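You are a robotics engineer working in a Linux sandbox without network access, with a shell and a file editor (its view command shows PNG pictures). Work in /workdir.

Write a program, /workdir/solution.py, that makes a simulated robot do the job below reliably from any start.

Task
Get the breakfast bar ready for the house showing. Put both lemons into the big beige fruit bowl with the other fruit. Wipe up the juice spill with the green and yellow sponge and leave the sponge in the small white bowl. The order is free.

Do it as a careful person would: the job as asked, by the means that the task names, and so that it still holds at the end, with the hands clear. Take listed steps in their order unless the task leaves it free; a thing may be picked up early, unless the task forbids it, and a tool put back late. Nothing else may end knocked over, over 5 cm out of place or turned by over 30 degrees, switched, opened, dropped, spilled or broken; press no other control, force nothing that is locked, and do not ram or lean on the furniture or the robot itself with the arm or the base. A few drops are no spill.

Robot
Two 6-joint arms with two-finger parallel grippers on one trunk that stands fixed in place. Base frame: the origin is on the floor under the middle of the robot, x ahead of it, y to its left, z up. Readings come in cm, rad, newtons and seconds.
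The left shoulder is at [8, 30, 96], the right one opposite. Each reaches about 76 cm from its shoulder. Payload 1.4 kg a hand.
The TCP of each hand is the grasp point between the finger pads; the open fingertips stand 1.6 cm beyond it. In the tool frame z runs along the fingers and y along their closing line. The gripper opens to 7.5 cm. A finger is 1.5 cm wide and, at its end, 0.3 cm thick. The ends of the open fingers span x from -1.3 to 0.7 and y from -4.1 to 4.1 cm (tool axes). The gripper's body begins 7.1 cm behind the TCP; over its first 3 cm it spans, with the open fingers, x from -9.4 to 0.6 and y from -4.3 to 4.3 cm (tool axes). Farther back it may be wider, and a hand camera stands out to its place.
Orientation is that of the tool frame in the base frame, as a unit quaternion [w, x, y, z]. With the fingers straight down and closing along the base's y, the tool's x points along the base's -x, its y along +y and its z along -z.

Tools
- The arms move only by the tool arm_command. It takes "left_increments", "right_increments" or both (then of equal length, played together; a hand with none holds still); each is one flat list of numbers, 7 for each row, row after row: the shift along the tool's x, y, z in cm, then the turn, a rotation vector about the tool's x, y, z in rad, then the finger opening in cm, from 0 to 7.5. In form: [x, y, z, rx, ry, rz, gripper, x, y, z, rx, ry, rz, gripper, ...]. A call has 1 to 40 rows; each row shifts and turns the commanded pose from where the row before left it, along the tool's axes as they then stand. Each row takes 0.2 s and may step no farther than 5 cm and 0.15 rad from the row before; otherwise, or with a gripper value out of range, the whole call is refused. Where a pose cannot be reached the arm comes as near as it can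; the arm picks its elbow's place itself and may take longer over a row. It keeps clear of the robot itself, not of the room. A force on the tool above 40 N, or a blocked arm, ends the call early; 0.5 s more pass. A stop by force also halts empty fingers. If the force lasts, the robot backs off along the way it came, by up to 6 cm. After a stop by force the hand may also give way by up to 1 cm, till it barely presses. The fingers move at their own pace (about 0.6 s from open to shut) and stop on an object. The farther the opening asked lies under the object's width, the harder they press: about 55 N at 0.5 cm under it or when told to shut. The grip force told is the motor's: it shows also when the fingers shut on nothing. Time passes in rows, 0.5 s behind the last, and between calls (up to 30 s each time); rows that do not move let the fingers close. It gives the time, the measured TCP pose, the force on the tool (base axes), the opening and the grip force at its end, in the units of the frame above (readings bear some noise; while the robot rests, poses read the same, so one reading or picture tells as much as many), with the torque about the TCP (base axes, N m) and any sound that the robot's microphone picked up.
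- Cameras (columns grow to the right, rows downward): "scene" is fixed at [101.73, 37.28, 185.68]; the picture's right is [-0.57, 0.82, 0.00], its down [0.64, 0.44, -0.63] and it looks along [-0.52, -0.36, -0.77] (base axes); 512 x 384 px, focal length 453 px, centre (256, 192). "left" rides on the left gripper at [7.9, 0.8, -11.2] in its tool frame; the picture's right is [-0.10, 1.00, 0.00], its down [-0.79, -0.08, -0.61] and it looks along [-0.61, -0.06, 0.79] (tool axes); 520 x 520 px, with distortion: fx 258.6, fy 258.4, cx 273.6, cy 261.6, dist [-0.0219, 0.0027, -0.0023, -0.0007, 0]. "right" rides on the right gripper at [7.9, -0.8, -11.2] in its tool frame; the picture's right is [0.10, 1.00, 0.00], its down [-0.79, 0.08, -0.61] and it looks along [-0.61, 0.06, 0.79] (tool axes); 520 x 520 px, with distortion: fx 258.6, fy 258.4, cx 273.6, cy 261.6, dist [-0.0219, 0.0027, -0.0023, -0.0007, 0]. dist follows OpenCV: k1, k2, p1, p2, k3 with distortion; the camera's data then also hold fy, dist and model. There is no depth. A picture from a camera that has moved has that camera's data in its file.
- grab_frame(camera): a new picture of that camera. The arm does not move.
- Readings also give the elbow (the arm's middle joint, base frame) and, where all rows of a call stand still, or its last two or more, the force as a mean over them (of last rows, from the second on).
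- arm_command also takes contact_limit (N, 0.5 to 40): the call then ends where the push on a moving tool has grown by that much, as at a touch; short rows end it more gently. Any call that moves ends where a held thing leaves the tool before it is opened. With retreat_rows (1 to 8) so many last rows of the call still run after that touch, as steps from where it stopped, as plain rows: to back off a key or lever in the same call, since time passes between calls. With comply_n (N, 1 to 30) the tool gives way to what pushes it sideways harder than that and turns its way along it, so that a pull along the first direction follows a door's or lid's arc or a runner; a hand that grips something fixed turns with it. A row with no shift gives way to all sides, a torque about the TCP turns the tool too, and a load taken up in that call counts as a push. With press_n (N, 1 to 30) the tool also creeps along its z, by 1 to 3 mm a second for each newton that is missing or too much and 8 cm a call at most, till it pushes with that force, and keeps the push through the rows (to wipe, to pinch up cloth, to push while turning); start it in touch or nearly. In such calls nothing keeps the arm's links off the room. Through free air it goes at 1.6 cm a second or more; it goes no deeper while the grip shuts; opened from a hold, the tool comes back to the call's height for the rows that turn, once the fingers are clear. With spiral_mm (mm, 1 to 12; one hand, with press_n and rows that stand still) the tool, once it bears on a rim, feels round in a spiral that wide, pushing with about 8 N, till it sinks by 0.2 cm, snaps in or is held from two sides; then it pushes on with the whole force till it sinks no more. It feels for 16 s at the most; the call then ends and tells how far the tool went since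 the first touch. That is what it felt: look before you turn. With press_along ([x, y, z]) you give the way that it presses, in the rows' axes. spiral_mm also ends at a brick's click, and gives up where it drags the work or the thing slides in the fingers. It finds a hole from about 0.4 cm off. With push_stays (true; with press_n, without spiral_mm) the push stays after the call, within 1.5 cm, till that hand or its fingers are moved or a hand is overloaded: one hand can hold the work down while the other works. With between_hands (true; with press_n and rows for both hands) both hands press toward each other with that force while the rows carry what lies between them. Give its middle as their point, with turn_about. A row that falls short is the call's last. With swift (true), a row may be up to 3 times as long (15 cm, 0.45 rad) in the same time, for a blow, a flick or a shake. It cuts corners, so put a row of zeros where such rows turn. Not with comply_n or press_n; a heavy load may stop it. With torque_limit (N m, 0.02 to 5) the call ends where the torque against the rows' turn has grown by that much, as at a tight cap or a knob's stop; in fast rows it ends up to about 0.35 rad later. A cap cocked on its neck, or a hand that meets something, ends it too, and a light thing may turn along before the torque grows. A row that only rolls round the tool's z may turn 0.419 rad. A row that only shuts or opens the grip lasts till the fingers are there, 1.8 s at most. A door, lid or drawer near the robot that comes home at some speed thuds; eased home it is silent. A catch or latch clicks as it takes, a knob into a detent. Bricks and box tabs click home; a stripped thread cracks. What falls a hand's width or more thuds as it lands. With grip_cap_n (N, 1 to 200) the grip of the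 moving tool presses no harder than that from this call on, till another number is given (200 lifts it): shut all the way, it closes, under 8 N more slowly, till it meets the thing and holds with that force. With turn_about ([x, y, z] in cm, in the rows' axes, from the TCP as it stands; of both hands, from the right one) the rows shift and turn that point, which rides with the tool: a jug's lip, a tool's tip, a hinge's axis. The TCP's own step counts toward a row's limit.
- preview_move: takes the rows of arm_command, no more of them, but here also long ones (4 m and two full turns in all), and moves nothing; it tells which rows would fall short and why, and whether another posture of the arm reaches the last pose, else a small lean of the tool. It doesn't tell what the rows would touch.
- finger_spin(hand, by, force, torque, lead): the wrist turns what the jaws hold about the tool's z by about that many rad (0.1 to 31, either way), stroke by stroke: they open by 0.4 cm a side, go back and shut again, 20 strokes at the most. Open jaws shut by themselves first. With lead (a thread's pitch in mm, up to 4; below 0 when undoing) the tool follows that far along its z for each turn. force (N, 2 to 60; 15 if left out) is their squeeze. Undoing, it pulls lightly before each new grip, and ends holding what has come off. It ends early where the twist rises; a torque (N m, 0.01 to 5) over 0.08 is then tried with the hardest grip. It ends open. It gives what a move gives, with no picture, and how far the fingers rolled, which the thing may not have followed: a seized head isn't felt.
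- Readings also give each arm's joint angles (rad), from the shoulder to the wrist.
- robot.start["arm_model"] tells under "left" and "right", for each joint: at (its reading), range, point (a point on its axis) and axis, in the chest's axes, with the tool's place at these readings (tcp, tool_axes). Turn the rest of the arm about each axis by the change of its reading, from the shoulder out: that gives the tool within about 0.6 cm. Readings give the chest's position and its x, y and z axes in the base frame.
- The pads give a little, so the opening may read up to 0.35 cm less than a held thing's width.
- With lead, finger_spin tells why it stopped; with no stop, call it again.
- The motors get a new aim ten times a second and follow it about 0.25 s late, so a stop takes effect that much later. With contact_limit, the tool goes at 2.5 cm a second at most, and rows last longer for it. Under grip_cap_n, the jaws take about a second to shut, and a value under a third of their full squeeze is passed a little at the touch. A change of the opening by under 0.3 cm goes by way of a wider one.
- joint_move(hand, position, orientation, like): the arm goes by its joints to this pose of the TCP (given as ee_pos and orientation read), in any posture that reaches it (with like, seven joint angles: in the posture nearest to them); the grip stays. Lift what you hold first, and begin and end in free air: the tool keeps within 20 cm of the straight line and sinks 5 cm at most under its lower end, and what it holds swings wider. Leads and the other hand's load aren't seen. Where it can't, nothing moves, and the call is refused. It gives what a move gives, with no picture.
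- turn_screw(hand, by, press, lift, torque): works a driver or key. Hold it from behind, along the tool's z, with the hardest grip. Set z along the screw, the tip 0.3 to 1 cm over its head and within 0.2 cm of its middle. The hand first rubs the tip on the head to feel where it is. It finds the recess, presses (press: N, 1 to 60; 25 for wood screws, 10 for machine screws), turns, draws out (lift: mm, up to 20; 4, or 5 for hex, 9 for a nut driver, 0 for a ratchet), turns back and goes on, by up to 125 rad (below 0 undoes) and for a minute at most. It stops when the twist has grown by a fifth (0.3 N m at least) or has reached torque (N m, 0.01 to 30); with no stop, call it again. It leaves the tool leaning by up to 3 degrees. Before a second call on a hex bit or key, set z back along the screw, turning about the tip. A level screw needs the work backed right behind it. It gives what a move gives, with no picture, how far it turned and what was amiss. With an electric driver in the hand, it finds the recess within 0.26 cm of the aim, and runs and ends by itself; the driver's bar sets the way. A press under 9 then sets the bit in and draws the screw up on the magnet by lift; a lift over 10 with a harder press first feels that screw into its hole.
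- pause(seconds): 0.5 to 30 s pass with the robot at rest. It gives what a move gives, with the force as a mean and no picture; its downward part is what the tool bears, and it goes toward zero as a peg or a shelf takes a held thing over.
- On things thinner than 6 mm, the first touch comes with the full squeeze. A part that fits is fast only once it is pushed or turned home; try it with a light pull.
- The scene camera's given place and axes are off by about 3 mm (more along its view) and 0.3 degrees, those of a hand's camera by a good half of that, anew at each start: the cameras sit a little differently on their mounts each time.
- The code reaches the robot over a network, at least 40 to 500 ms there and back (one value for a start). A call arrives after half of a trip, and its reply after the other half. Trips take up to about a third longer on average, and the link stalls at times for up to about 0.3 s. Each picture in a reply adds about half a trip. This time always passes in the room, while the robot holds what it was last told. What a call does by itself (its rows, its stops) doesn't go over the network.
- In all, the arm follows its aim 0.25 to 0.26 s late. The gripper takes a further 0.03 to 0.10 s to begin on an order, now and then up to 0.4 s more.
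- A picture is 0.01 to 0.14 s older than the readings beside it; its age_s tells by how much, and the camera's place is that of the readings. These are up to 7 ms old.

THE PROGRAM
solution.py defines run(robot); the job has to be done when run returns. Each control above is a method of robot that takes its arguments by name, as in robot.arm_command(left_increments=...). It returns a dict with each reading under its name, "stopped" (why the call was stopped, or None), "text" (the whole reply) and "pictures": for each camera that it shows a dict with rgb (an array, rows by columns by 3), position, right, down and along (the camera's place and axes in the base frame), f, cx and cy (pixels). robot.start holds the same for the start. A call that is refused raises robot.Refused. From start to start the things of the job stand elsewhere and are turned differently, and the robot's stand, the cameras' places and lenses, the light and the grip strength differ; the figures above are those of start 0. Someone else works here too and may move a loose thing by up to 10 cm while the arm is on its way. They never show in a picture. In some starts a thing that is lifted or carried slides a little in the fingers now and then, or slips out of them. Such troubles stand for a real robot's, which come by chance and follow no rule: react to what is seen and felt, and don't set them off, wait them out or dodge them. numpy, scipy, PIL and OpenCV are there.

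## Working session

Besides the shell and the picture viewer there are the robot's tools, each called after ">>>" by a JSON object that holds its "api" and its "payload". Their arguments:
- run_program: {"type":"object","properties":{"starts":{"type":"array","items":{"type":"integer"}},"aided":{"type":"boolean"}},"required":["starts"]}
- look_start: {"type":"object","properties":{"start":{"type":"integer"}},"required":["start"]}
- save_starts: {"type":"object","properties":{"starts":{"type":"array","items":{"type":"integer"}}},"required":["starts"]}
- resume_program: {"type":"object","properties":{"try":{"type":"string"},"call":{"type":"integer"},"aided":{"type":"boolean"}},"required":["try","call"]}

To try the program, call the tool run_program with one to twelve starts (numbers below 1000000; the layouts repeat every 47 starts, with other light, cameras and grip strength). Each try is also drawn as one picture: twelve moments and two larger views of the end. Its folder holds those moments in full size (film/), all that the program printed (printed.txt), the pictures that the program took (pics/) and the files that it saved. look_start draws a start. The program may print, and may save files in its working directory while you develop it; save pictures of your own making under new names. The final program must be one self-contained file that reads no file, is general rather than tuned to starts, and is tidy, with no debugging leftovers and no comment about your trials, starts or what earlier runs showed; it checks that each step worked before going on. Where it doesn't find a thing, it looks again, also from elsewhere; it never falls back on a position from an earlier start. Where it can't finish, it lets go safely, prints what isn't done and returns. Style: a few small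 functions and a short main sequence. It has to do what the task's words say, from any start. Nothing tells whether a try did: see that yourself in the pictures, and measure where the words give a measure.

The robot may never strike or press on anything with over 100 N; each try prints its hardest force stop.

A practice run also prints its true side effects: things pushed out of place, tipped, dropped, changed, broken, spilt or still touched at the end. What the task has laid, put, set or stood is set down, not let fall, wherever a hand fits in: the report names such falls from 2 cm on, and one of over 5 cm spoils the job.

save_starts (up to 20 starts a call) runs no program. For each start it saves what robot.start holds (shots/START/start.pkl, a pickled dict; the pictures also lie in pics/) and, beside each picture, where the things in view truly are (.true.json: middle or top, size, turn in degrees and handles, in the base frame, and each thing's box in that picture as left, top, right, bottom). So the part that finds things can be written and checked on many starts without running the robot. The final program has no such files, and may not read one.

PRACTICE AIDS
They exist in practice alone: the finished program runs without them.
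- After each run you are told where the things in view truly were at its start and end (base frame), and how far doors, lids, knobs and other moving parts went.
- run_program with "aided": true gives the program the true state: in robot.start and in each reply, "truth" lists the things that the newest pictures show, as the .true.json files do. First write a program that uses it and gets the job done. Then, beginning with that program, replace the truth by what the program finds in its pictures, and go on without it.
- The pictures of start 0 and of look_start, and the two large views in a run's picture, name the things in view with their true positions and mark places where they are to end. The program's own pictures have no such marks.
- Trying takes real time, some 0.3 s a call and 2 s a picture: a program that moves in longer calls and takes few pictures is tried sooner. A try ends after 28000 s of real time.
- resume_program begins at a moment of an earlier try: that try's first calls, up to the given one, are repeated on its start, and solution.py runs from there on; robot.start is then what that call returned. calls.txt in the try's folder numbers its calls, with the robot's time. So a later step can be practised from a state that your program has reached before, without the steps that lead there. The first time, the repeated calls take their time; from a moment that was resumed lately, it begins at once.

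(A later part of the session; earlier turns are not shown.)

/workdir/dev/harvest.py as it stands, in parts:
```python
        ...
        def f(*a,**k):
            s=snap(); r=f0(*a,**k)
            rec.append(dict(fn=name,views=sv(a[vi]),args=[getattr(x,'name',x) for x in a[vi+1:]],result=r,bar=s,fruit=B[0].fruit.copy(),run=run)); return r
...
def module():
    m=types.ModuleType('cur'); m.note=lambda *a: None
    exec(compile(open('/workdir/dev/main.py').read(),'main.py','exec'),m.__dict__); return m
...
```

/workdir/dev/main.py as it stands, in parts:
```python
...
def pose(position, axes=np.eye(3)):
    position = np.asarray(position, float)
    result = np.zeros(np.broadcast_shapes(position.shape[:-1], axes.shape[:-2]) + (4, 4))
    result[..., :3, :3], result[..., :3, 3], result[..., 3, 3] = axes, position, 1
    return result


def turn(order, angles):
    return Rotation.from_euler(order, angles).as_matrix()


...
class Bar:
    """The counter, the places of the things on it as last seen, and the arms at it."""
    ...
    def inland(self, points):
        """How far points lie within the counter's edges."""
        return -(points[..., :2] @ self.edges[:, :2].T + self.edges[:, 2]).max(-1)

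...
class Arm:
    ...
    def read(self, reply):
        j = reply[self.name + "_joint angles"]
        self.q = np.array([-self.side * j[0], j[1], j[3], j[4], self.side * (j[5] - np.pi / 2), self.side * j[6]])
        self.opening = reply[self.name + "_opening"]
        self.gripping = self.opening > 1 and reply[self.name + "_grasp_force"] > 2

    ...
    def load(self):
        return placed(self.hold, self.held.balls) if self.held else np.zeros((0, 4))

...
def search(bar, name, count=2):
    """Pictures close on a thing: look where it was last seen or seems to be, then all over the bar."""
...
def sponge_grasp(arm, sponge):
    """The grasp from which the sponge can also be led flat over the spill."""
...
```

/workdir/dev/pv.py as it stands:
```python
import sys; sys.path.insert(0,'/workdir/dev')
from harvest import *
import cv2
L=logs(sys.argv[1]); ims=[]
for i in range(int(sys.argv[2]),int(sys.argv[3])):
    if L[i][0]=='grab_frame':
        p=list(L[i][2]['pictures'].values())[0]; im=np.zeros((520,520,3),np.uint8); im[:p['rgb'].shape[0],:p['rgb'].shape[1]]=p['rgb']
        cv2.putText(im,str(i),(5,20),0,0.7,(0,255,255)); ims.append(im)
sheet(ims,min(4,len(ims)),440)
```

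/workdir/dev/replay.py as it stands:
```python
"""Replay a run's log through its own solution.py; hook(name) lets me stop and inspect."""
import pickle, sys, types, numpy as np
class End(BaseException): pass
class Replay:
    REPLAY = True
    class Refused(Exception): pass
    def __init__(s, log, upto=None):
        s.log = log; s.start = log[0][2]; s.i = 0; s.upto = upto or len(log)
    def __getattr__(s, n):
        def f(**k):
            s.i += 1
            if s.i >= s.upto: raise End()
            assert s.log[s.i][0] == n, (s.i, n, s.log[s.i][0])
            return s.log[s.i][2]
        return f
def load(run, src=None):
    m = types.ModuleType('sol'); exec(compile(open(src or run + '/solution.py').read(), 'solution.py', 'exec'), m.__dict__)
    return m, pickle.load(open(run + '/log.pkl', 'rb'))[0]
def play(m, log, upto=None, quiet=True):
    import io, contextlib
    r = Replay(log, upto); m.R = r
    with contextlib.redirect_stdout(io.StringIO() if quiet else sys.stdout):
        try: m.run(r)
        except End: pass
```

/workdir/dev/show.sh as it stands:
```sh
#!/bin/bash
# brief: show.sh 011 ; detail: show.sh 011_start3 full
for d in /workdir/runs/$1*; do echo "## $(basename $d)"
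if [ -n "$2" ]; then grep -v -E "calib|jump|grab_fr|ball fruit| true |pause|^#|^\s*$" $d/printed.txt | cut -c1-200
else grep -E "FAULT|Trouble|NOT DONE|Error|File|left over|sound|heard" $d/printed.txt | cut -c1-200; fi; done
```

```bash
cd /workdir; dev/show.sh 024; grep -E "=====|dish small|Trouble" runs/024_start21/printed.txt | tail -22;  grep -E "=====|dish small|Trouble" runs/024_start25/printed.txt | tail -16; echo; grep -E "=====|ball lemon|Trouble|spill [0-9]|dish|fit sp" runs/024_start27/printed.txt | cut -c1-150 | head -130
```

```text
## 024_start192
    left over 0 0 0
## 024_start20
    left over 0 23 23
    left over 0 0 0
## 024_start21
Trouble: the small bowl is no longer where it was
    left over 0 0 0
## 024_start22
    left over 0 0 0
## 024_start23
    left over 0 1 0
## 024_start24
    left over 0 0 0
## 024_start25
    left over 0 3 0
## 024_start26
    left over 2 0 0
    left over 0 0 0
## 024_start27
    left over 0 418 418
    left over 0 384 384
    left over 0 377 377
    left over 0 376 376
    left over 0 354 354
    left over 0 330 330
    left over 0 313 313
    left over 0 307 307
    left over 0 308 308
    left over 0 306 306
    left over 0 291 291
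NOT DONE: spill wiped up
## 024_start28
    left over 1 0 0
    left over 0 0 0
## 024_start29
    left over 0 0 0
## 024_start30
    left over 0 9 0
    ===== put_away_lemons
    dish small bowl [ 55.2 -39.   92.5] 1.18 2
    dish small bowl [ 55.2 -39.   92.5] 1.18 2
    dish small bowl [ 55.4 -39.   92.5] 1.19 1
    ===== put_away_lemons
    ===== free_hands
    ===== wipe_up_spill
    dish small bowl [ 55.2 -39.   92.5] 0.75 3
    dish small bowl [ 53.2 -47.2  92.5] 0.94 2
Trouble: the small bowl is no longer where it was
    ===== wipe_up_spill
    dish small bowl [ 53.  -47.2  92.5] 1.25 3
    dish small bowl [ 53.2 -47.4  92.5] 1.12 2
    dish small bowl [ 53.2 -47.4  92.5] 1.17 2
    ===== wipe_up_spill
    ===== put_away_sponge
    dish small bowl [ 52.8 -47.2  92.5] 1.13 3
    dish small bowl [ 53.  -47.2  92.5] 1.01 2
    dish small bowl [ 52.6 -47.2  92.5] 0.89 1
    ===== put_away_sponge
    dish small bowl [ 53.  -47.   92.5] 1.19 3
    ===== free_hands
    ===== put_away_lemons
    ===== put_away_lemons
    ===== free_hands
    ===== wipe_up_spill
    dish small bowl [ 55.6 -50.8  92.5] 0.92 3
    dish small bowl [ 55.4 -51.   92.5] 1.25 3
    dish small bowl [ 55.4 -51.2  92.5] 1.14 2
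    dish small bowl [ 47.6 -48.   92.5] 0.49 2
    ===== wipe_up_spill
    ===== put_away_sponge
    dish small bowl [ 55.4 -51.   92.5] 1.07 3
    dish small bowl [ 55.4 -51.   92.5] 0.95 2
    dish small bowl [ 55.8 -50.4  92.5] 0.86 1
    ===== put_away_sponge
    dish small bowl [ 55.4 -51.   92.5] 1.18 3
    ===== free_hands

    ===== get_ready
    dish fruit bowl [67.4 11.6 92.5] 0.89 1
    dish fruit bowl [67.4 11.6 92.5] 1.16 2
    dish small bowl [ 59.4 -36.   92.5] 0.91 7
    dish plate [61.4 41.4 92.5] 0.71 7
    ball lemon [64.5 42.  96.1] 0.55
    ball lemon [55.5 44.  96.1] 0.46
    fit sponge [ 53.01 -16.12  94.03] [-0.16  0.99 -0.03] 501 [0.06 0.1  0.19] [ 0.27 -0.3  -0.05  0.03  0.03 -0.03]
    spill 638 [array([ 66.99, -14.27,  92.5 ])] [8.1 9.6 0. ]
    ===== put_away_lemons
    dish fruit bowl [67.4 11.6 92.5] 0.89 3
    ball lemon [55.5 44.  96.1] 0.61
    ball lemon [64.5 42.  96.1] 0.55
    dish plate [61.4 41.4 92.5] 1.0 4
    dish fruit bowl [67.4 11.6 92.5] 0.99 2
    dish small bowl [ 59.4 -36.   92.5] 1.25 2
    dish fruit bowl [67.4 11.6 92.5] 1.01 2
    dish small bowl [ 59.4 -36.   92.5] 1.25 2
    dish fruit bowl [67.6 11.2 92.5] 1.07 1
    dish small bowl [ 59.4 -36.   92.5] 1.25 1
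    ===== put_away_lemons
    dish fruit bowl [67.4 11.2 92.5] 0.9 3
    ball lemon [ 57.   18.8 104.2] 0.61
    ball lemon [64.5 42.  96.1] 0.62
    dish plate [61.4 41.4 92.5] 1.14 4
    dish fruit bowl [67.4 11.6 92.5] 1.03 2
    dish small bowl [ 59.4 -36.   92.5] 1.25 2
    dish fruit bowl [67.2 11.2 92.5] 1.01 2
    dish small bowl [ 59.4 -36.2  92.5] 1.25 2
    dish fruit bowl [67.4 11.6 92.5] 1.05 1
    dish small bowl [ 59.4 -36.   92.5] 1.25 1
    ===== put_away_lemons
    dish fruit bowl [67.4 11.2 92.5] 0.92 3
    ball lemon [ 57.   18.8 104.2] 0.57
    ball lemon [ 55.    10.   103.41] 0.47
    ===== free_hands
    ===== wipe_up_spill
    spill 637 [array([ 67.05, -14.29,  92.5 ])] [8.1 9.6 0. ]
    dish small bowl [ 59.4 -36.   92.5] 1.33 3
    fit sponge [ 52.95 -16.14  94.13] [-0.19  0.98 -0.  ] 343 [0.05 0.09 0.13] [-0.01 -0.28  0.05 -0.    0.   -0.01]
    dish fruit bowl [67.6 11.4 92.5] 0.91 2
    dish small bowl [ 59.4 -36.   92.5] 1.25 2
    fit sponge [ 53.02 -16.13  94.15] [-0.2   0.98 -0.  ] 228 [0.05 0.07 0.12] [-0.   -0.07  0.02 -0.    0.    0.01]
    fit sponge [ 52.92 -16.07  94.24] [-0.18  0.98 -0.01] 243 [0.05 0.09 0.15] [ 0.07  0.08  0.1   0.    0.01 -0.02]
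    fit sponge [ 59.66 -20.34 101.01] [0.81 0.59 0.01] 215 [0.08 0.11 0.26] [-0.03  0.19 -0.05  0.2   0.01  0.22]
    dish fruit bowl [67.4 11.6 92.5] 1.03 2
    dish small bowl [ 59.4 -36.   92.5] 1.23 2
    ===== wipe_up_spill
    dish small bowl [ 59.4 -36.   92.5] 1.19 3
    fit sponge [ 59.79 -20.22 101.71] [ 0.99  0.11 -0.03] 214 [0.16 0.27 0.57] [-0.05 -0.33 -0.15  0.01  0.05  0.03]
    dish fruit bowl [67.  11.4 92.5] 1.03 2
    dish small bowl [ 59.4 -36.   92.5] 1.22 2
    ===== wipe_up_spill
    dish small bowl [ 59.2 -36.2  92.5] 1.2 3
    fit sponge [ 59.93 -21.2  101.64] [ 0.96  0.29 -0.  ] 215 [0.08 0.21 0.66] [ 0.04 -0.2   0.07  0.01  0.02  0.02]
    dish fruit bowl [67.4 11.6 92.5] 1.01 2
    dish small bowl [ 59.4 -36.   92.5] 1.22 2
    ===== wipe_up_spill
    dish small bowl [ 59.2 -36.2  92.5] 1.21 3
    fit sponge [ 59.54 -20.76 101.55] [ 0.98  0.19 -0.01] 217 [0.18 0.29 0.65] [ 0.   -0.15 -0.    0.03  0.02  0.06]
    dish fruit bowl [67.6 11.4 92.5] 1.03 2
    dish small bowl [ 59.4 -36.   92.5] 1.25 2
    ===== wipe_up_spill
    dish small bowl [ 59.2 -36.   92.5] 1.22 3
    fit sponge [ 59.31 -20.83 101.5 ] [ 0.94  0.33 -0.09] 215 [0.14 0.24 0.54] [-0.03 -0.17 -0.08  0.01  0.09  0.06]
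    dish fruit bowl [67.  11.6 92.5] 0.98 2
    dish small bowl [ 59.4 -36.   92.5] 1.22 2
    ===== wipe_up_spill
    dish small bowl [ 59.2 -36.2  92.5] 1.2 3
    fit sponge [ 59.86 -20.33 101.43] [ 0.95  0.31 -0.03] 216 [0.15 0.26 0.52] [ 0.02 -0.26  0.03  0.02  0.04  0.04]
    dish fruit bowl [67.4 11.6 92.5] 0.99 2
    dish small bowl [ 59.4 -36.2  92.5] 1.23 2
    ===== wipe_up_spill
    dish small bowl [ 59.2 -36.   92.5] 1.22 3
    fit sponge [ 59.69 -19.05 101.3 ] [ 0.95  0.32 -0.03] 216 [0.09 0.21 0.66] [ 0.02 -0.15  0.02  0.03  0.04  0.05]
    dish fruit bowl [67.6 11.2 92.5] 1.0 2
    dish small bowl [ 59.4 -36.2  92.5] 1.23 2
    ===== wipe_up_spill
    dish small bowl [ 59.2 -36.2  92.5] 1.19 3
    fit sponge [ 59.51 -19.26 101.74] [ 0.95  0.32 -0.03] 218 [0.17 0.25 0.56] [ 0.02 -0.3   0.03  0.02  0.04  0.04]
    dish fruit bowl [67.6 11.4 92.5] 0.99 2
    dish small bowl [ 59.4 -36.2  92.5] 1.24 2
    ===== wipe_up_spill
    dish small bowl [ 59.2 -36.   92.5] 1.19 3
    fit sponge [ 59.35 -18.15 101.41] [ 0.95  0.29 -0.08] 217 [0.12 0.31 0.68] [-0.03 -0.18 -0.11  0.    0.09  0.02]
    dish fruit bowl [67.4 11.6 92.5] 1.0 2
    dish small bowl [ 59.6 -36.2  92.5] 1.24 2
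    ===== wipe_up_spill
    dish small bowl [ 59.2 -36.2  92.5] 1.21 3
    fit sponge [ 59.22 -18.31 101.32] [ 0.95  0.32 -0.06] 217 [0.19 0.27 0.57] [ 0.01 -0.23 -0.01  0.01  0.06  0.04]
    dish fruit bowl [67.  11.6 92.5] 0.99 2
    dish small bowl [ 59.4 -36.   92.5] 1.24 2
    ===== wipe_up_spill
    dish small bowl [ 59.2 -36.2  92.5] 1.2 3
    fit sponge [ 59.8  -21.45 101.19] [ 0.94  0.33 -0.04] 216 [0.14 0.27 0.51] [ 0.02 -0.21  0.02  0.02  0.05  0.05]
    dish fruit bowl [67.4 11.6 92.5] 1.02 2
    dish small bowl [ 59.4 -36.   92.5] 1.22 2
    ===== wipe_up_spill
    dish small bowl [ 59.2 -36.2  92.5] 1.2 3
    fit sponge [ 59.15 -17.83 101.54] [ 0.95  0.31 -0.05] 215 [0.09 0.2  0.59] [ 0.   -0.17 -0.01  0.01  0.06  0.04]
    dish fruit bowl [67.6 11.2 92.5] 0.99 2
    dish small bowl [ 59.4 -36.   92.5] 1.24 2
    ===== put_away_sponge
    dish small bowl [ 59.2 -36.2  92.5] 1.26 3
    fit sponge [ 56.77 -36.28 103.58] [ 0.99 -0.1  -0.11] 228 [0.17 0.32 0.64] [-0.05 -0.15 -0.14 -0.    0.11  0.01]
    dish fruit bowl [67.4 11.6 92.5] 1.09 2
    dish small bowl [ 59.2 -36.2  92.5] 1.02 2
    dish fruit bowl [67.6 11.4 92.5] 1.07 1
    dish small bowl [ 59.8 -36.   92.5] 0.99 1
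    ===== put_away_sponge
    dish small bowl [ 59.2 -36.2  92.5] 1.19 3
    fit sponge [ 59.32 -36.    96.77] [-1.   -0.02  0.01] 294 [0.07 0.11 0.21] [-0.52  0.    0.29  0.01 -0.01  0.02]
    ===== free_hands
```

```bash
cd /workdir; sed -n '/===== wipe_up_spill/,$p' runs/024_start27/printed.txt | grep -v -E "calib|jump|dish|pause" | head -75 | cut -c1-260; python dev/pv.py 024_start27 140 176
```

```text
    ===== wipe_up_spill
    look [ 66.99 -14.27  92.5 ] side [-0.47 -0.51  0.73] -0.73
#126 r n=13 t=235.2 [57.56, -23.31, 111.02] F[-2.3, -1.2, -1.6] o=7.5 g=0.0 
    q [0.19 0.58 0.69 1.19 0.04 1.13] true [ 57.68 -22.61 111.32] lag [-0.74  0.01 -0.23]
#128 grab_frame {'camera': 'right'}
    look [ 66.99 -14.27  92.5 ] side [-0.65  0.22  0.73] -0.73
#129 r n=18 t=243.7 [55.81, -11.87, 111.91] F[4.0, 0.1, 3.1] o=7.5 g=0.0 
    q [ 0.27  0.63  0.6   1.2  -0.   -1.14] true [ 55.85 -11.34 111.99] lag [ 0.4  -0.24  0.43]
#131 grab_frame {'camera': 'right'}
#132 grab_frame {'camera': 'scene'}
    spill 637 [array([ 67.05, -14.29,  92.5 ])] [8.1 9.6 0. ]
    look [ 59.4  -36.    96.52] side [-0.34  0.19  0.92] -0.73
#133 r n=11 t=251.0 [53.29, -37.77, 118.18] F[5.6, -0.8, 4.9] o=7.5 g=0.0 
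    q [-0.3   0.22  1.11  1.01  0.14 -1.84] true [ 53.25 -37.12 118.26] lag [ 0.33  0.16 -0.75]
#135 grab_frame {'camera': 'right'}
    look [ 59.4  -36.    96.52] side [-0.48 -0.29  0.83] -0.32
#136 r n=7 t=256.2 [51.65, -48.02, 116.01] F[-3.4, 6.3, -4.4] o=7.5 g=0.1 
    q [-0.71  0.6   0.82  1.17  1.   -1.39] true [ 51.7  -47.23 115.9 ] lag [-0.38  0.17  0.26]
#138 grab_frame {'camera': 'right'}
#139 grab_frame {'camera': 'scene'}
    look [ 53.01 -16.12  94.03] side [-0.29 -0.07  0.95] -0.77
#140 r n=11 t=263.5 [51.37, -21.38, 116.4] F[-1.6, -0.7, -3.7] o=7.5 g=0.0 
    q [-0.08  0.46  0.77  1.35  0.52 -1.39] true [ 51.48 -20.85 116.47] lag [ 0.07 -0.13 -0.5 ]
#142 grab_frame {'camera': 'right'}
    look [ 53.01 -16.12  94.03] side [-0.6   0.39  0.69] -0.69
#143 r n=7 t=269.4 [46.08, -13.84, 106.23] F[5.1, 1.1, 2.5] o=7.5 g=0.0 
    q [ 0.42  0.39  1.05  1.33 -0.33 -1.26] true [ 46.25 -13.28 106.38] lag [ 0.27 -0.11  0.22]
#145 grab_frame {'camera': 'right'}
#146 grab_frame {'camera': 'scene'}
    fit sponge [ 52.95 -16.14  94.13] [-0.19  0.98 -0.  ] 343 [0.05 0.09 0.13] [-0.01 -0.28  0.05 -0.    0.   -0.01]
    plan 51.11 54.15 [ 52.74 -16.18  95.17] y [-0.98  0.01 -0.2 ] z [ 0.17  0.56 -0.81] gap -0.01
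#147 r n=21 t=284.5 [51.78, -19.17, 102.47] F[-2.8, 1.6, -0.8] o=7.5 g=0.2 
    q [0.12 0.57 0.96 1.31 0.56 1.4 ] true [ 52.   -18.54 102.57] lag [-0.11 -0.29  0.75]
#149 grab_frame {'camera': 'right'}
#150 grab_frame {'camera': 'scene'}
    fit sponge [ 53.02 -16.13  94.15] [-0.2   0.98 -0.  ] 228 [0.05 0.07 0.12] [-0.   -0.07  0.02 -0.    0.    0.01]
#151 r n=5 t=290.5 [52.37, -18.0, 98.37] F[2.0, -0.4, 2.0] o=7.5 g=0.0 
    q [0.14 0.58 1.09 1.17 0.57 1.38] true [ 52.57 -17.3   98.49] lag [ 0.05 -0.18  0.26]
#152 r n=1 t=291.4 [52.19, -17.83, 97.79] F[1.2, -1.2, 0.5] o=7.5 g=0.1 
    q [0.14 0.6  1.09 1.18 0.57 1.38] true [ 52.42 -17.12  97.91] lag [-0.11  0.03 -0.38]
#153 r n=1 t=292.2 [52.36, -17.74, 97.49] F[-1.0, -0.3, -0.8] o=7.5 g=0.1 
    q [0.15 0.6  1.11 1.15 0.57 1.36] true [ 52.56 -17.    97.64] lag [ 0.07  0.12 -0.53]
#155 grab_frame {'camera': 'right'}
    fit sponge [ 52.92 -16.07  94.24] [-0.18  0.98 -0.01] 243 [0.05 0.09 0.15] [ 0.07  0.08  0.1   0.    0.01 -0.02]
#156 r n=3 t=295.2 [52.49, -16.66, 95.22] F[8.4, 0.0, 1.7] o=7.5 g=0.2 
    q [0.17 0.59 1.22 1.03 0.57 1.34] true [ 52.71 -15.93  95.37] lag [0.   0.18 0.09]
#157 r n=1 t=297.5 [52.59, -16.62, 95.16] F[1.9, -0.3, 1.3] o=4.13 g=6.7 
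#159 r n=8 t=301.4 [51.54, -18.64, 101.88] F[-5.7, 1.4, -2.7] o=4.12 g=6.0 
    q [0.13 0.59 0.94 1.33 0.57 1.38] true [ 51.71 -17.9  101.95] lag [-0.37  0.28  0.02]
    strokes 0.62 23.5 [-0.39  0.92  0.  ] [[-5.4,-6.9],[-5.3,-5.3],[-5.5,-3.1],[-6.2,0.4],[-5.5,-3.1],[-5.5,-3.1],[-6.2,0.4],[-6.2,0.4],[-6.2,0.4],[-7.1,2.3],[-7.1,2.3],[-7.1,2.3]]
#160 r n=10 t=305.8 [59.87, -21.12, 102.13] F[8.6, 1.4, 5.6] o=4.12 g=6.6 
    q [0.13 0.85 0.51 1.18 0.18 0.21] true [ 59.97 -20.48 102.24] lag [ 0.09 -0.11  0.39]
#162 grab_frame {'camera': 'right'}
    fit sponge [ 59.66 -20.34 101.01] [0.81 0.59 0.01] 215 [0.08 0.11 0.26] [-0.03  0.19 -0.05  0.2   0.01  0.22]
    hold [0.77 0.   0.8 ] [0.82 0.19 0.82]
#163 grab_frame {'camera': 'scene'}
#164 r n=6 t=312.1 [61.2, -20.83, 96.04] F[-10.2, -1.6, -4.1] o=4.12 g=6.2 
    q [0.13 0.84 0.78 0.94 0.16 0.2 ] true [ 61.31 -20.16  96.19] lag [ 0.02 -0.38 -0.9 ]
#165 r n=1 t=313.0 [61.22, -20.62, 96.48] F[-2.7, -0.2, -3.7] o=4.12 g=6.7 
    q [0.14 0.84 0.77 0.95 0.16 0.19] true [ 61.3  -19.94  96.59] lag [ 0.01 -0.09 -0.32]
#166 r n=1 t=313.9 [61.2, -20.46, 97.21] F[-10.6, -1.7, -4.0] o=4.12 g=6.7 
    q [0.14 0.82 0.77 0.94 0.16 0.19] true [ 61.27 -19.76  97.29] lag [-0.02  0.05  0.3 ]
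#167 r n=40 t=322.6 [62.09, -17.87, 95.39] F[-0.3, 2.0, 2.1] o=4.13 g=6.7 
#168 r n=14 t=326.1 [59.72, -20.67, 101.91] F[6.5, 1.0, 1.5] o=4.12 g=6.8 
    q [0.14 0.82 0.57 1.14 0.16 0.19] true [ 59.79 -19.98 102.04] lag [-0.09  0.39  0.19]
    ===== wipe_up_spill
    look [ 67.05 -14.29  92.5 ] side [-0.77 -0.13  0.63] -0.61
#169 r n=7 t=329.8 [51.25, -11.69, 111.36] F[6.1, 0.7, 4.5] o=4.12 g=6.5 
    q [0.32 0.52 0.74 1.18 0.23 0.2 ] true [ 51.27 -10.98 111.46] lag [ 0.43 -0.11 -0.08]
#171 grab_frame {'camera': 'right'}
    look [ 67.05 -14.29  92.5 ] side [-0.38 -0.72  0.58] -0.39
#172 r n=8 t=336.0 [59.34, -21.18, 106.72] F[3.7, 0.8, 1.8] o=4.12 g=5.9 
    q [0.02 0.71 0.68 1.19 0.7  1.32] true [ 59.49 -20.65 106.8 ] lag [-0.48 -0.06  0.78]
#174 grab_frame {'camera': 'right'}
#175 grab_frame {'camera': 'scene'}
```

View /tmp/m.png

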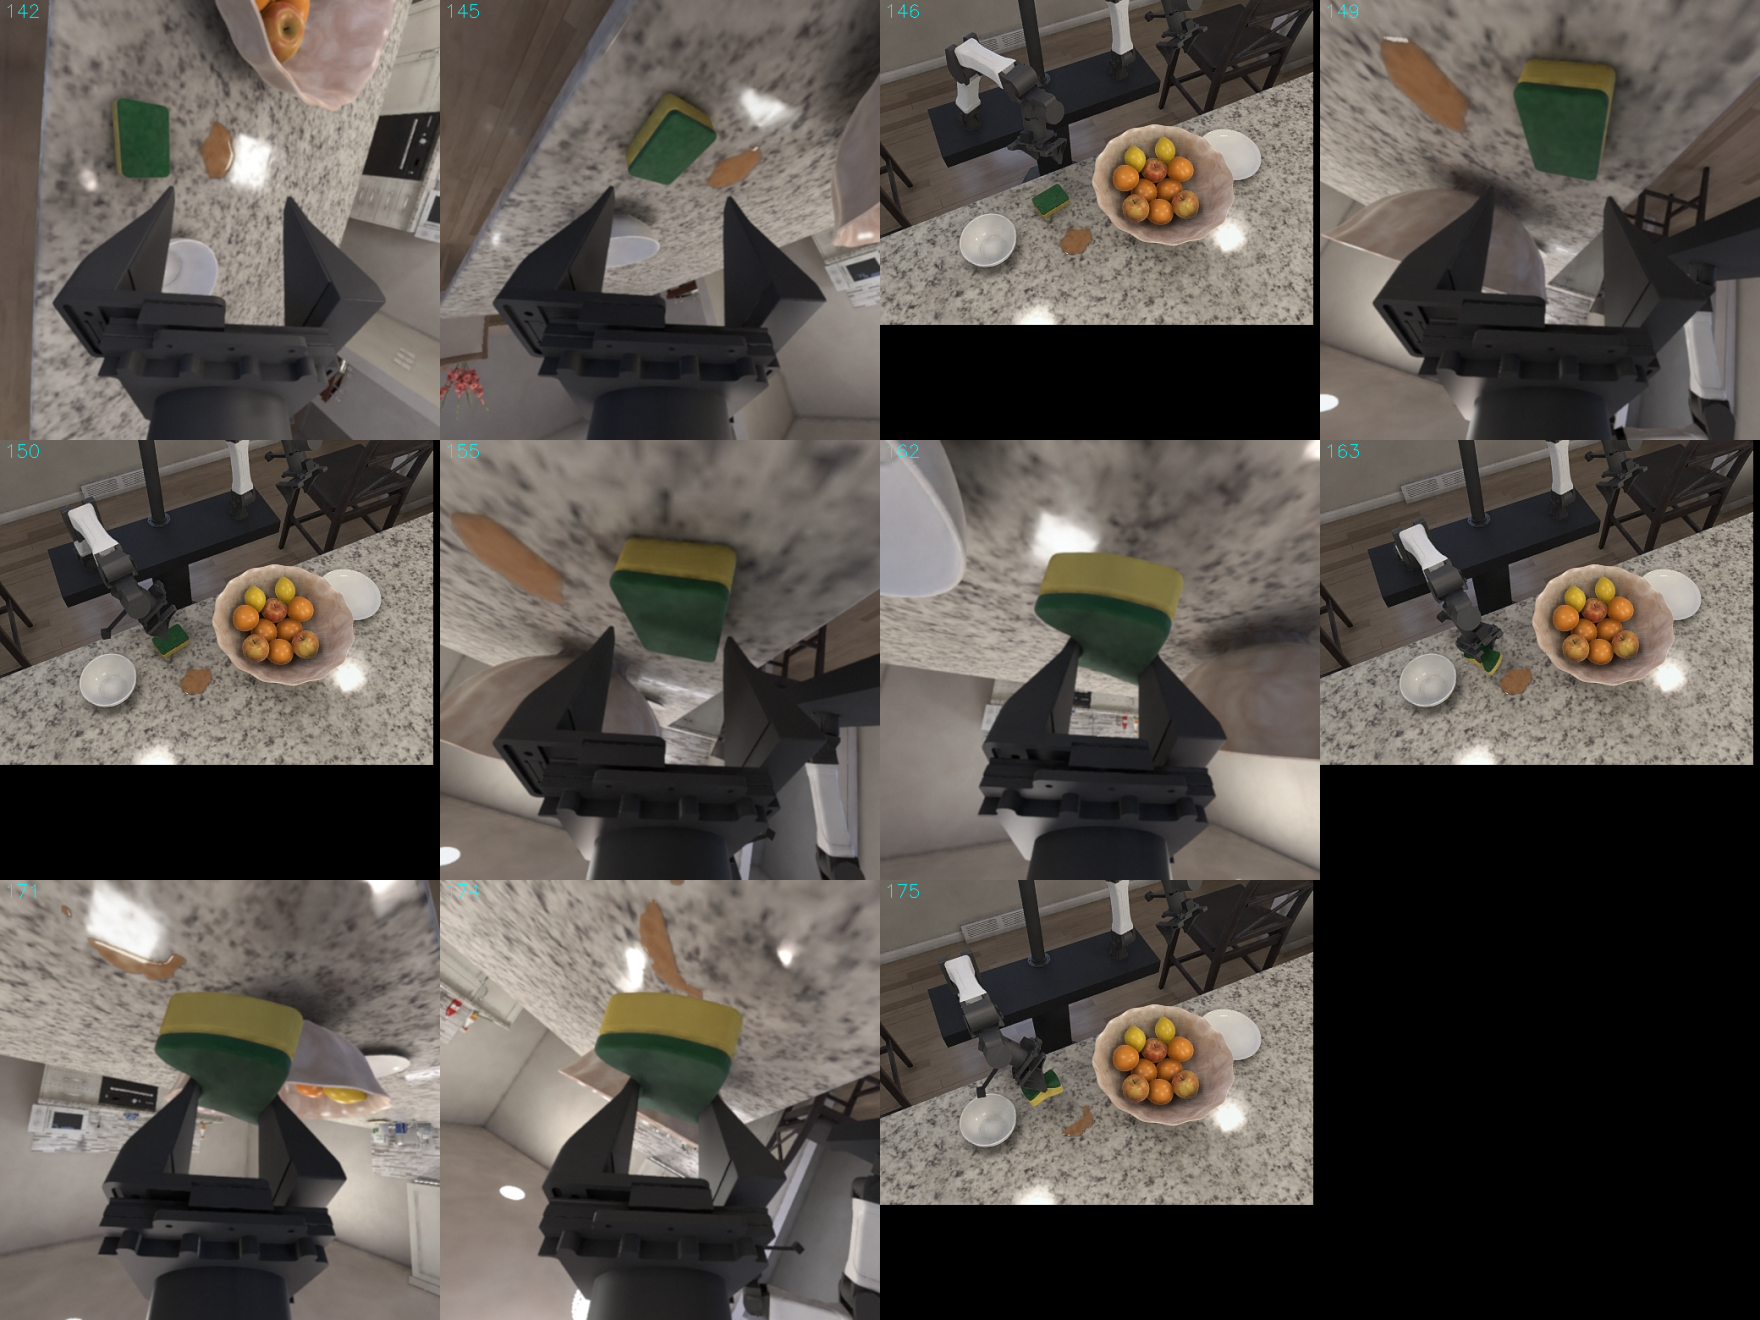

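```bash
cd /workdir; cat dev/feas.py; cat > /tmp/sp.py <<'E'
import glob,re,os,numpy as np
seen={}
for d in sorted(glob.glob('/workdir/runs/01[4-9]_*')+glob.glob('/workdir/runs/02[2-9]_*')):
    s=int(d.split('start')[1])%47
    t=open(d+'/printed.txt').read()
    g=re.search(r'fit sponge \[([^\]]*)\] \[([^\]]*)\]',t); b=re.search(r'dish small bowl \[([^\]]*)\]',t); f=re.search(r'dish fruit bowl \[([^\]]*)\]',t); sp=re.search(r'spill \d+ \[array\(\[([^\]]*)\]',t)
    if not (g and b and f and sp): continue
    p=np.array(g[1].split(),float); a=np.array(g[2].split(),float)
    pl=re.search(r'wipe_up_spill.*?plan (\S+) (\S+).*?strokes (\S+) (\S+)',t,re.S)
    rad=np.degrees(np.arctan2(p[1]+30,p[0]-6))
    seen[s]=(p[:2].round(0),int((np.degrees(np.arctan2(a[1],a[0]))+90)%180-90),int((np.degrees(np.arctan2(a[1],a[0]))-rad+90)%180-90),np.array(b[1].split(),float)[:2].round(0),np.array(f[1].split(),float)[:2].round(0),np.array(sp[1].split(','),float)[:2].round(0),pl and pl.groups())
for s in sorted(seen): print(s,*seen[s])
E
python /tmp/sp.py
```

```text
import sys; sys.path.insert(0,'/workdir/dev')
from harvest import *
import json,glob,time
m=module(); rng=np.random.default_rng(int(sys.argv[2]) if len(sys.argv)>2 else 0)
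def world(s):
    st=pickle.load(open(f'/workdir/shots/{s}/start.pkl','rb')); T={}
    for f in glob.glob(f'/workdir/shots/{s}/pics/*.true.json'):
        for x in [x for x in json.load(open(f)).values() if isinstance(x,list)][0]: T[x['name']]=x
    b=m.Bar(types.SimpleNamespace(start=st)); c=np.array([*T['fruit bowl']['centre'][:2],92.5])
    if 'cereal bowl' not in T or 'sponge' not in T: return None
    b.dishes={'fruit bowl':c,'plate':c+[-6,30,0],'small bowl':np.array([*T['cereal bowl']['centre'][:2],92.5])}
    g=m.grid(m.span(4,.3),m.span(5.5,.3),[0]); b.spill=c+[-.5,-26,0]+g[m.norm(g[:,:2]/[4,5.5],axis=1)<1]
    k=np.array(T['sponge']['corners'])[:,:2]; e=max([k[1]-k[0],k[2]-k[1]],key=m.norm)
    return b,c,m.pose(T['sponge']['centre'],m.turn('Z',np.arctan(e[1]/e[0])))
if __name__=='__main__':
  n=bad=0
  for s in range(20):
    w=world(s)
    if not w: continue
    b,c,sp=w; fails=[]
    for k in range(6 if sys.argv[1]=='sponge' else 12):
        a=rng.uniform(0,6.3); d=rng.uniform(4,10)*np.array([np.cos(a),np.sin(a),0])
        if sys.argv[1]=='sponge':
            P=m.pose(d)@sp@m.pose([0,0,0],m.turn('Z',rng.uniform(-.3,.3))); sh=b.shapes['sponge']; b.loose['lemon']=[]
        else:
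            L=[m.pose(c+[-11.8,32.7,3.6],m.turn('Z',0.)),m.pose(c+[-2.5,30.8,3.3],m.turn('Z',.65))]; i=k%2
            P=m.pose(d)@L[i]@m.pose([0,0,0],m.turn('Z',rng.uniform(-1.6,1.6))); b.loose['lemon']=L[1:] if i==0 else []; sh=b.shapes['lemon']
            r=m.norm((P[:3,3]-b.dishes['plate'])[:2]); P[2,3]=95.45 if r>10 else 96+max(0,r-4)*.3
        if b.clearance(m.placed(P,sh.balls),0)<(0.5 if sys.argv[1]=='sponge' else -0.3) or P[0,3]<c[0]-24 or m.cdist(b.spill[:,:2],P[None,:2,3]).min()<3: continue
        n+=1
        try: (m.sponge_grasp(b.arms[0],P) if sys.argv[1]=='sponge' else m.lemon_grasp(b.arms[1],P))
        except m.Trouble: bad+=1; fails.append((P[:2,3].round().tolist(),round(float(m.norm(P[:2,3]-c[:2]))),round(float(np.degrees(np.arctan(P[1,0]/P[0,0]))))))
    print(s,c[:2],round(np.degrees(np.arctan(sp[1,0]/sp[0,0]))),fails,flush=True)
  print(n,bad)
0 [ 49. -27.] 23 20 [ 55. -43.] [67.  0.] [ 67. -26.] ('1.81', '1.81', '0.83', '1.18')
1 [ 56. -25.] 4 -1 [ 57. -43.] [67.  1.] [ 67. -25.] ('1.34', '1.34', '0.81', '0.79')
2 [ 46. -20.] -12 -27 [ 48. -39.] [66.  6.] [ 66. -20.] ('1.78', '1.78', '0.84', '0.9')
3 [ 54. -23.] 2 -5 [ 62. -46.] [72.  1.] [ 72. -24.] ('2.71', '2.71', '0.91', '0.78')
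4 [ 47. -19.] -8 -23 [ 51. -38.] [66.  6.] [ 66. -20.] ('1.35', '1.35', '0.81', '0.64')
5 [ 42. -13.] 0 -25 [ 45. -41.] [56. 11.] [ 56. -15.] ('0.27', '0.27', '0.68', '0.27')
6 [ 50. -23.] 37 28 [ 59. -43.] [67. 11.] [ 67. -15.] ('1.12', '1.12', '0.82', '0.48')
7 [ 53. -19.] 14 1 [ 53. -33.] [67.  6.] [ 66. -20.] ('4.19', '4.4', '0.89', '1.78')
8 [ 37. -25.] 9 0 [ 50. -53.] [58.  1.] [ 57. -25.] ('0.33', '0.33', '0.76', '0.27')
9 [ 49. -25.] 0 -5 [ 48. -48.] [62.  1.] [ 62. -25.] ('0.77', '0.77', '0.75', '0.7')
10 [46. -7.] 17 -13 [ 54. -29.] [57. 21.] [57. -4.] ('0.29', '0.29', '0.75', '0.2')
11 [ 51. -34.] -43 -38 [ 56. -55.] [67. -5.] [ 67. -31.] ('1.09', '1.09', '0.75', '1.0')
12 [ 41. -14.] -8 -33 [ 60. -34.] [56. 10.] [ 57. -16.] ('0.62', '0.62', '0.77', '0.55')
13 [ 41. -24.] -1 -10 [ 59. -42.] [58.  1.] [ 57. -25.] ('0.73', '0.73', '0.59', '0.74')
14 [ 54. -25.] 0 -5 [ 52. -39.] [67.  1.] [ 67. -26.] ('3.72', '3.92', '0.83', '2.28')
15 [ 40. -25.] 4 -3 [ 54. -42.] [57.  1.] [ 56. -26.] ('0.94', '0.94', '0.66', '0.93')
16 [ 37. -19.] 9 -9 [ 55. -36.] [57. 11.] [ 57. -14.] ('0.32', '0.32', '0.76', '0.22')
17 [ 41. -15.] 55 33 [ 49. -40.] [56. 11.] [ 56. -15.] ('0.32', '0.32', '0.76', '0.23')
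18 [ 36. -23.] 4 -9 [ 47. -45.] [57.  1.] [ 57. -25.] ('0.53', '0.53', '0.56', '0.49')
19 [ 49. -30.] -6 -7 [ 52. -48.] [67. -4.] [ 67. -30.] ('1.7', '1.7', '0.81', '1.12')
20 [ 53. -23.] 1 -7 [ 51. -36.] [67.  2.] [ 67. -24.] ('3.46', '4.62', '0.82', '1.45')
21 [ 49. -15.] -13 -32 [ 55. -39.] [65. 11.] [ 65. -15.] ('1.28', '1.28', '0.82', '0.62')
22 [ 37. -23.] -6 -19 [ 53. -47.] [57.  1.] [ 56. -25.] ('0.48', '0.48', '0.75', '0.42')
23 [ 50. -24.] -12 -21 [ 64. -46.] [68.  1.] [ 67. -25.] ('0.92', '0.92', '0.79', '0.65')
24 [ 49. -25.] -90 82 [ 62. -42.] [67.  6.] [ 66. -20.] ('4.46', '4.67', '0.83', '0.57')
25 [ 51. -26.] 17 12 [38. 54.] [67. -1.] [ 67. -26.] ('1.62', '1.62', '0.82', '1.05')
26 [ 39. -25.] 28 18 [ 61. -42.] [58.  1.] [ 57. -26.] ('0.66', '0.66', '0.63', '0.66')
27 [ 53. -16.] -80 82 [ 59. -36.] [67. 12.] [ 67. -14.] ('51.11', '54.15', '0.62', '23.5')
28 [ 43. -13.] 0 -24 [ 53. -40.] [57. 11.] [ 57. -15.] ('0.26', '0.26', '0.69', '0.28')
29 [ 38. -29.] -11 -14 [ 57. -44.] [57.  1.] [ 57. -25.] ('0.47', '0.47', '0.75', '0.4')
30 [ 52. -25.] 8 1 [ 53. -42.] [67.  2.] [ 67. -24.] ('1.12', '1.12', '0.82', '0.55')
```

```bash
cd /workdir; nproc; cat > dev/layouts.py <<'E'
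import sys; sys.path.insert(0,'/workdir/dev')
from harvest import *
import glob,re,os
def layouts():
    if os.path.exists('/workdir/dev/layouts.pkl'): return pickle.load(open('/workdir/dev/layouts.pkl','rb'))
    out={}
    for d in sorted(glob.glob('/workdir/runs/01[89]_*')+glob.glob('/workdir/runs/02[2-9]_*'))[::-1]:
        s=int(d.split('start')[1])%47
        if s in out: continue
        L,R=pickle.load(open(d+'/log.pkl','rb'))
        r=[r for r in R if r['fn']=='find_sponge'][1]
        st={k:v for k,v in L[0][2].items() if k!='truth'}
        out[s]=dict(start=st,bar=r['bar'],sponge=r['result'][0] if r['result'] else None)
    pickle.dump(out,open('/workdir/dev/layouts.pkl','wb')); return out
def world(m,w):
    b=m.Bar(types.SimpleNamespace(start=w['start'])); b.dishes=dict(w['bar']['dishes']); b.spill=w['bar']['spill']; b.floor=m.TOP; b.fruit=w['bar']['fruit']
    return b,w['sponge']
E
cat > /tmp/f2.py <<'E'
import sys; sys.path.insert(0,'/workdir/dev')
from layouts import *
m=module(); W=layouts(); last={}
m.note=lambda *a: last.update(t=a[2]) if a[0]=='plan' else None
st0=m.strokes
for s in sorted(W):
    b,sp=world(m,W[s]); arm=b.arms[0]
    if sp[0,3]<45: continue
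    cache={}
    def st(arm,hold):
        k=hold.tobytes()
        if k not in cache: cache[k]=st0(arm,hold)
        return cache[k]
    m.strokes=st
    row=[]
    for a in range(-90,90,15):
        try: m.sponge_grasp(arm,m.pose(sp[:3,3],m.turn('Z',np.radians(a)))); row.append('%3d'%min(last['t'],999))
        except m.Trouble:
            m.strokes=lambda a,h:(0,0)
            try: m.sponge_grasp(arm,m.pose(sp[:3,3],m.turn('Z',np.radians(a)))); row.append('  g')
            except m.Trouble: row.append('  X')
            m.strokes=st
    print('%2d'%s,sp[:2,3].round(),b.dishes['small bowl'][:2].round(),'inl %2d'%b.inland(sp[:3,3]),*row,'|',*['%.0f'%min(c[1],99) for c in cache.values()],flush=True)
E
python /tmp/f2.py
```

```text
2
 0 [ 49. -28.] [ 55. -43.] inl  5   7   3   1   1   1   1   1   1   1   1   1   2 | 99 99 99 99 99 60 29 14 6 2 1 1 1 1
 1 [ 56. -26.] [ 57. -43.] inl 15 113   5   2   1   1   1   1   1   1   1   1  13 | 99 99 99 99 99 56 27 11 4 1 1 1 0 0
 2 [ 46. -20.] [ 48. -39.] inl  7  20   4   1   1   1   1   1   1   1   1   1   5 | 99 99 99 99 99 54 26 11 4 2 1 0 0 0
 3 [ 54. -23.] [ 62. -46.] inl  6   6   6   3   2   2   2   2   2   2   2   2   2 | 99 99 99 99 99 99 99 62 31 13 5 1 1 0
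 4 [ 47. -19.] [ 51. -38.] inl  6  30   5   1   1   1   1   1   1   1   1   1   2 | 99 99 99 99 97 50 23 10 4 1 1 0 0 0
 6 [ 50. -23.] [ 59. -43.] inl  7   2   4   1   1   1   1   1   1   1   1   1   1 | 99 99 99 99 99 82 40 18 6 2 1 0 0 0
 7 [ 53. -19.] [ 53. -34.] inl 11   3   9   3   2   2   2   2   3   4   4   6   3 | 99 99 99 99 99 72 35 14 6 3 2 2 2 1
 9 [ 49. -25.] [ 48. -48.] inl 11   7   3   1   0   0   0   0   0   0   0   0   2 | 99 99 65 36 16 7 4 2 1 1 0 0 0 0
10 [46. -6.] [ 54. -29.] inl 13   0   2   5   1   0   0   0   0   0   0   0   0 | 99 99 93 47 23 10 3 1 1 0 0 0 0 0
11 [ 52. -34.] [ 56. -56.] inl 10   4   1   1   1   1   1   1   1   1   1   1   2 | 99 99 99 99 91 46 20 9 3 1 1 0 0 0
14 [ 54. -25.] [ 52. -39.] inl 11   6   5   3   2   2   2   3   5   6   6   4   3 | 99 99 99 99 99 56 25 12 5 3 2 1 1 1
19 [ 49. -30.] [ 52. -48.] inl  7   7   2   1   1   1   1   1   1   1   1   1   4 | 99 99 99 99 90 47 21 9 4 2 1 1 0 0
20 [ 53. -23.] [ 51. -36.] inl 13   5   6   3   1   1   1   3   7   7   7   4   2 | 99 99 99 99 99 56 26 13 5 2 1 1 1 1
21 [ 49. -15.] [ 55. -39.] inl  8   1   6   2   1   1   1   1   1   1   1   1   1 | 99 99 99 99 99 51 24 9 3 1 0 0 0 0
23 [ 50. -24.] [ 63. -46.] inl  8   2   4   1   1   1   1   1   1   1   1   1   1 | 99 99 99 99 99 58 28 12 5 2 1 0 0 0
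24 [ 49. -24.] [ 62. -42.] inl  7   2   2   1   1   1   1   1   1   1   1   1   1 | 99 99 99 99 99 52 24 11 4 1 1 0 0 0
25 [ 51. -26.] [ 55. -51.] inl  8   4   3   1   1   1   1   1   1   1   1   1   2 | 99 99 99 99 99 61 29 12 5 2 1 1 0 0
27 [ 53. -16.] [ 59. -36.] inl 11   4 104   2   1   1   1   1   1   1   1   1   1 | 99 99 99 99 99 96 51 23 9 3 1 0 0 0
30 [ 52. -25.] [ 53. -42.] inl 10  14   4   1   1   1   1   1   1   1   1   1   9 | 99 99 99 99 99 54 25 10 4 1 1 0 0 0
```

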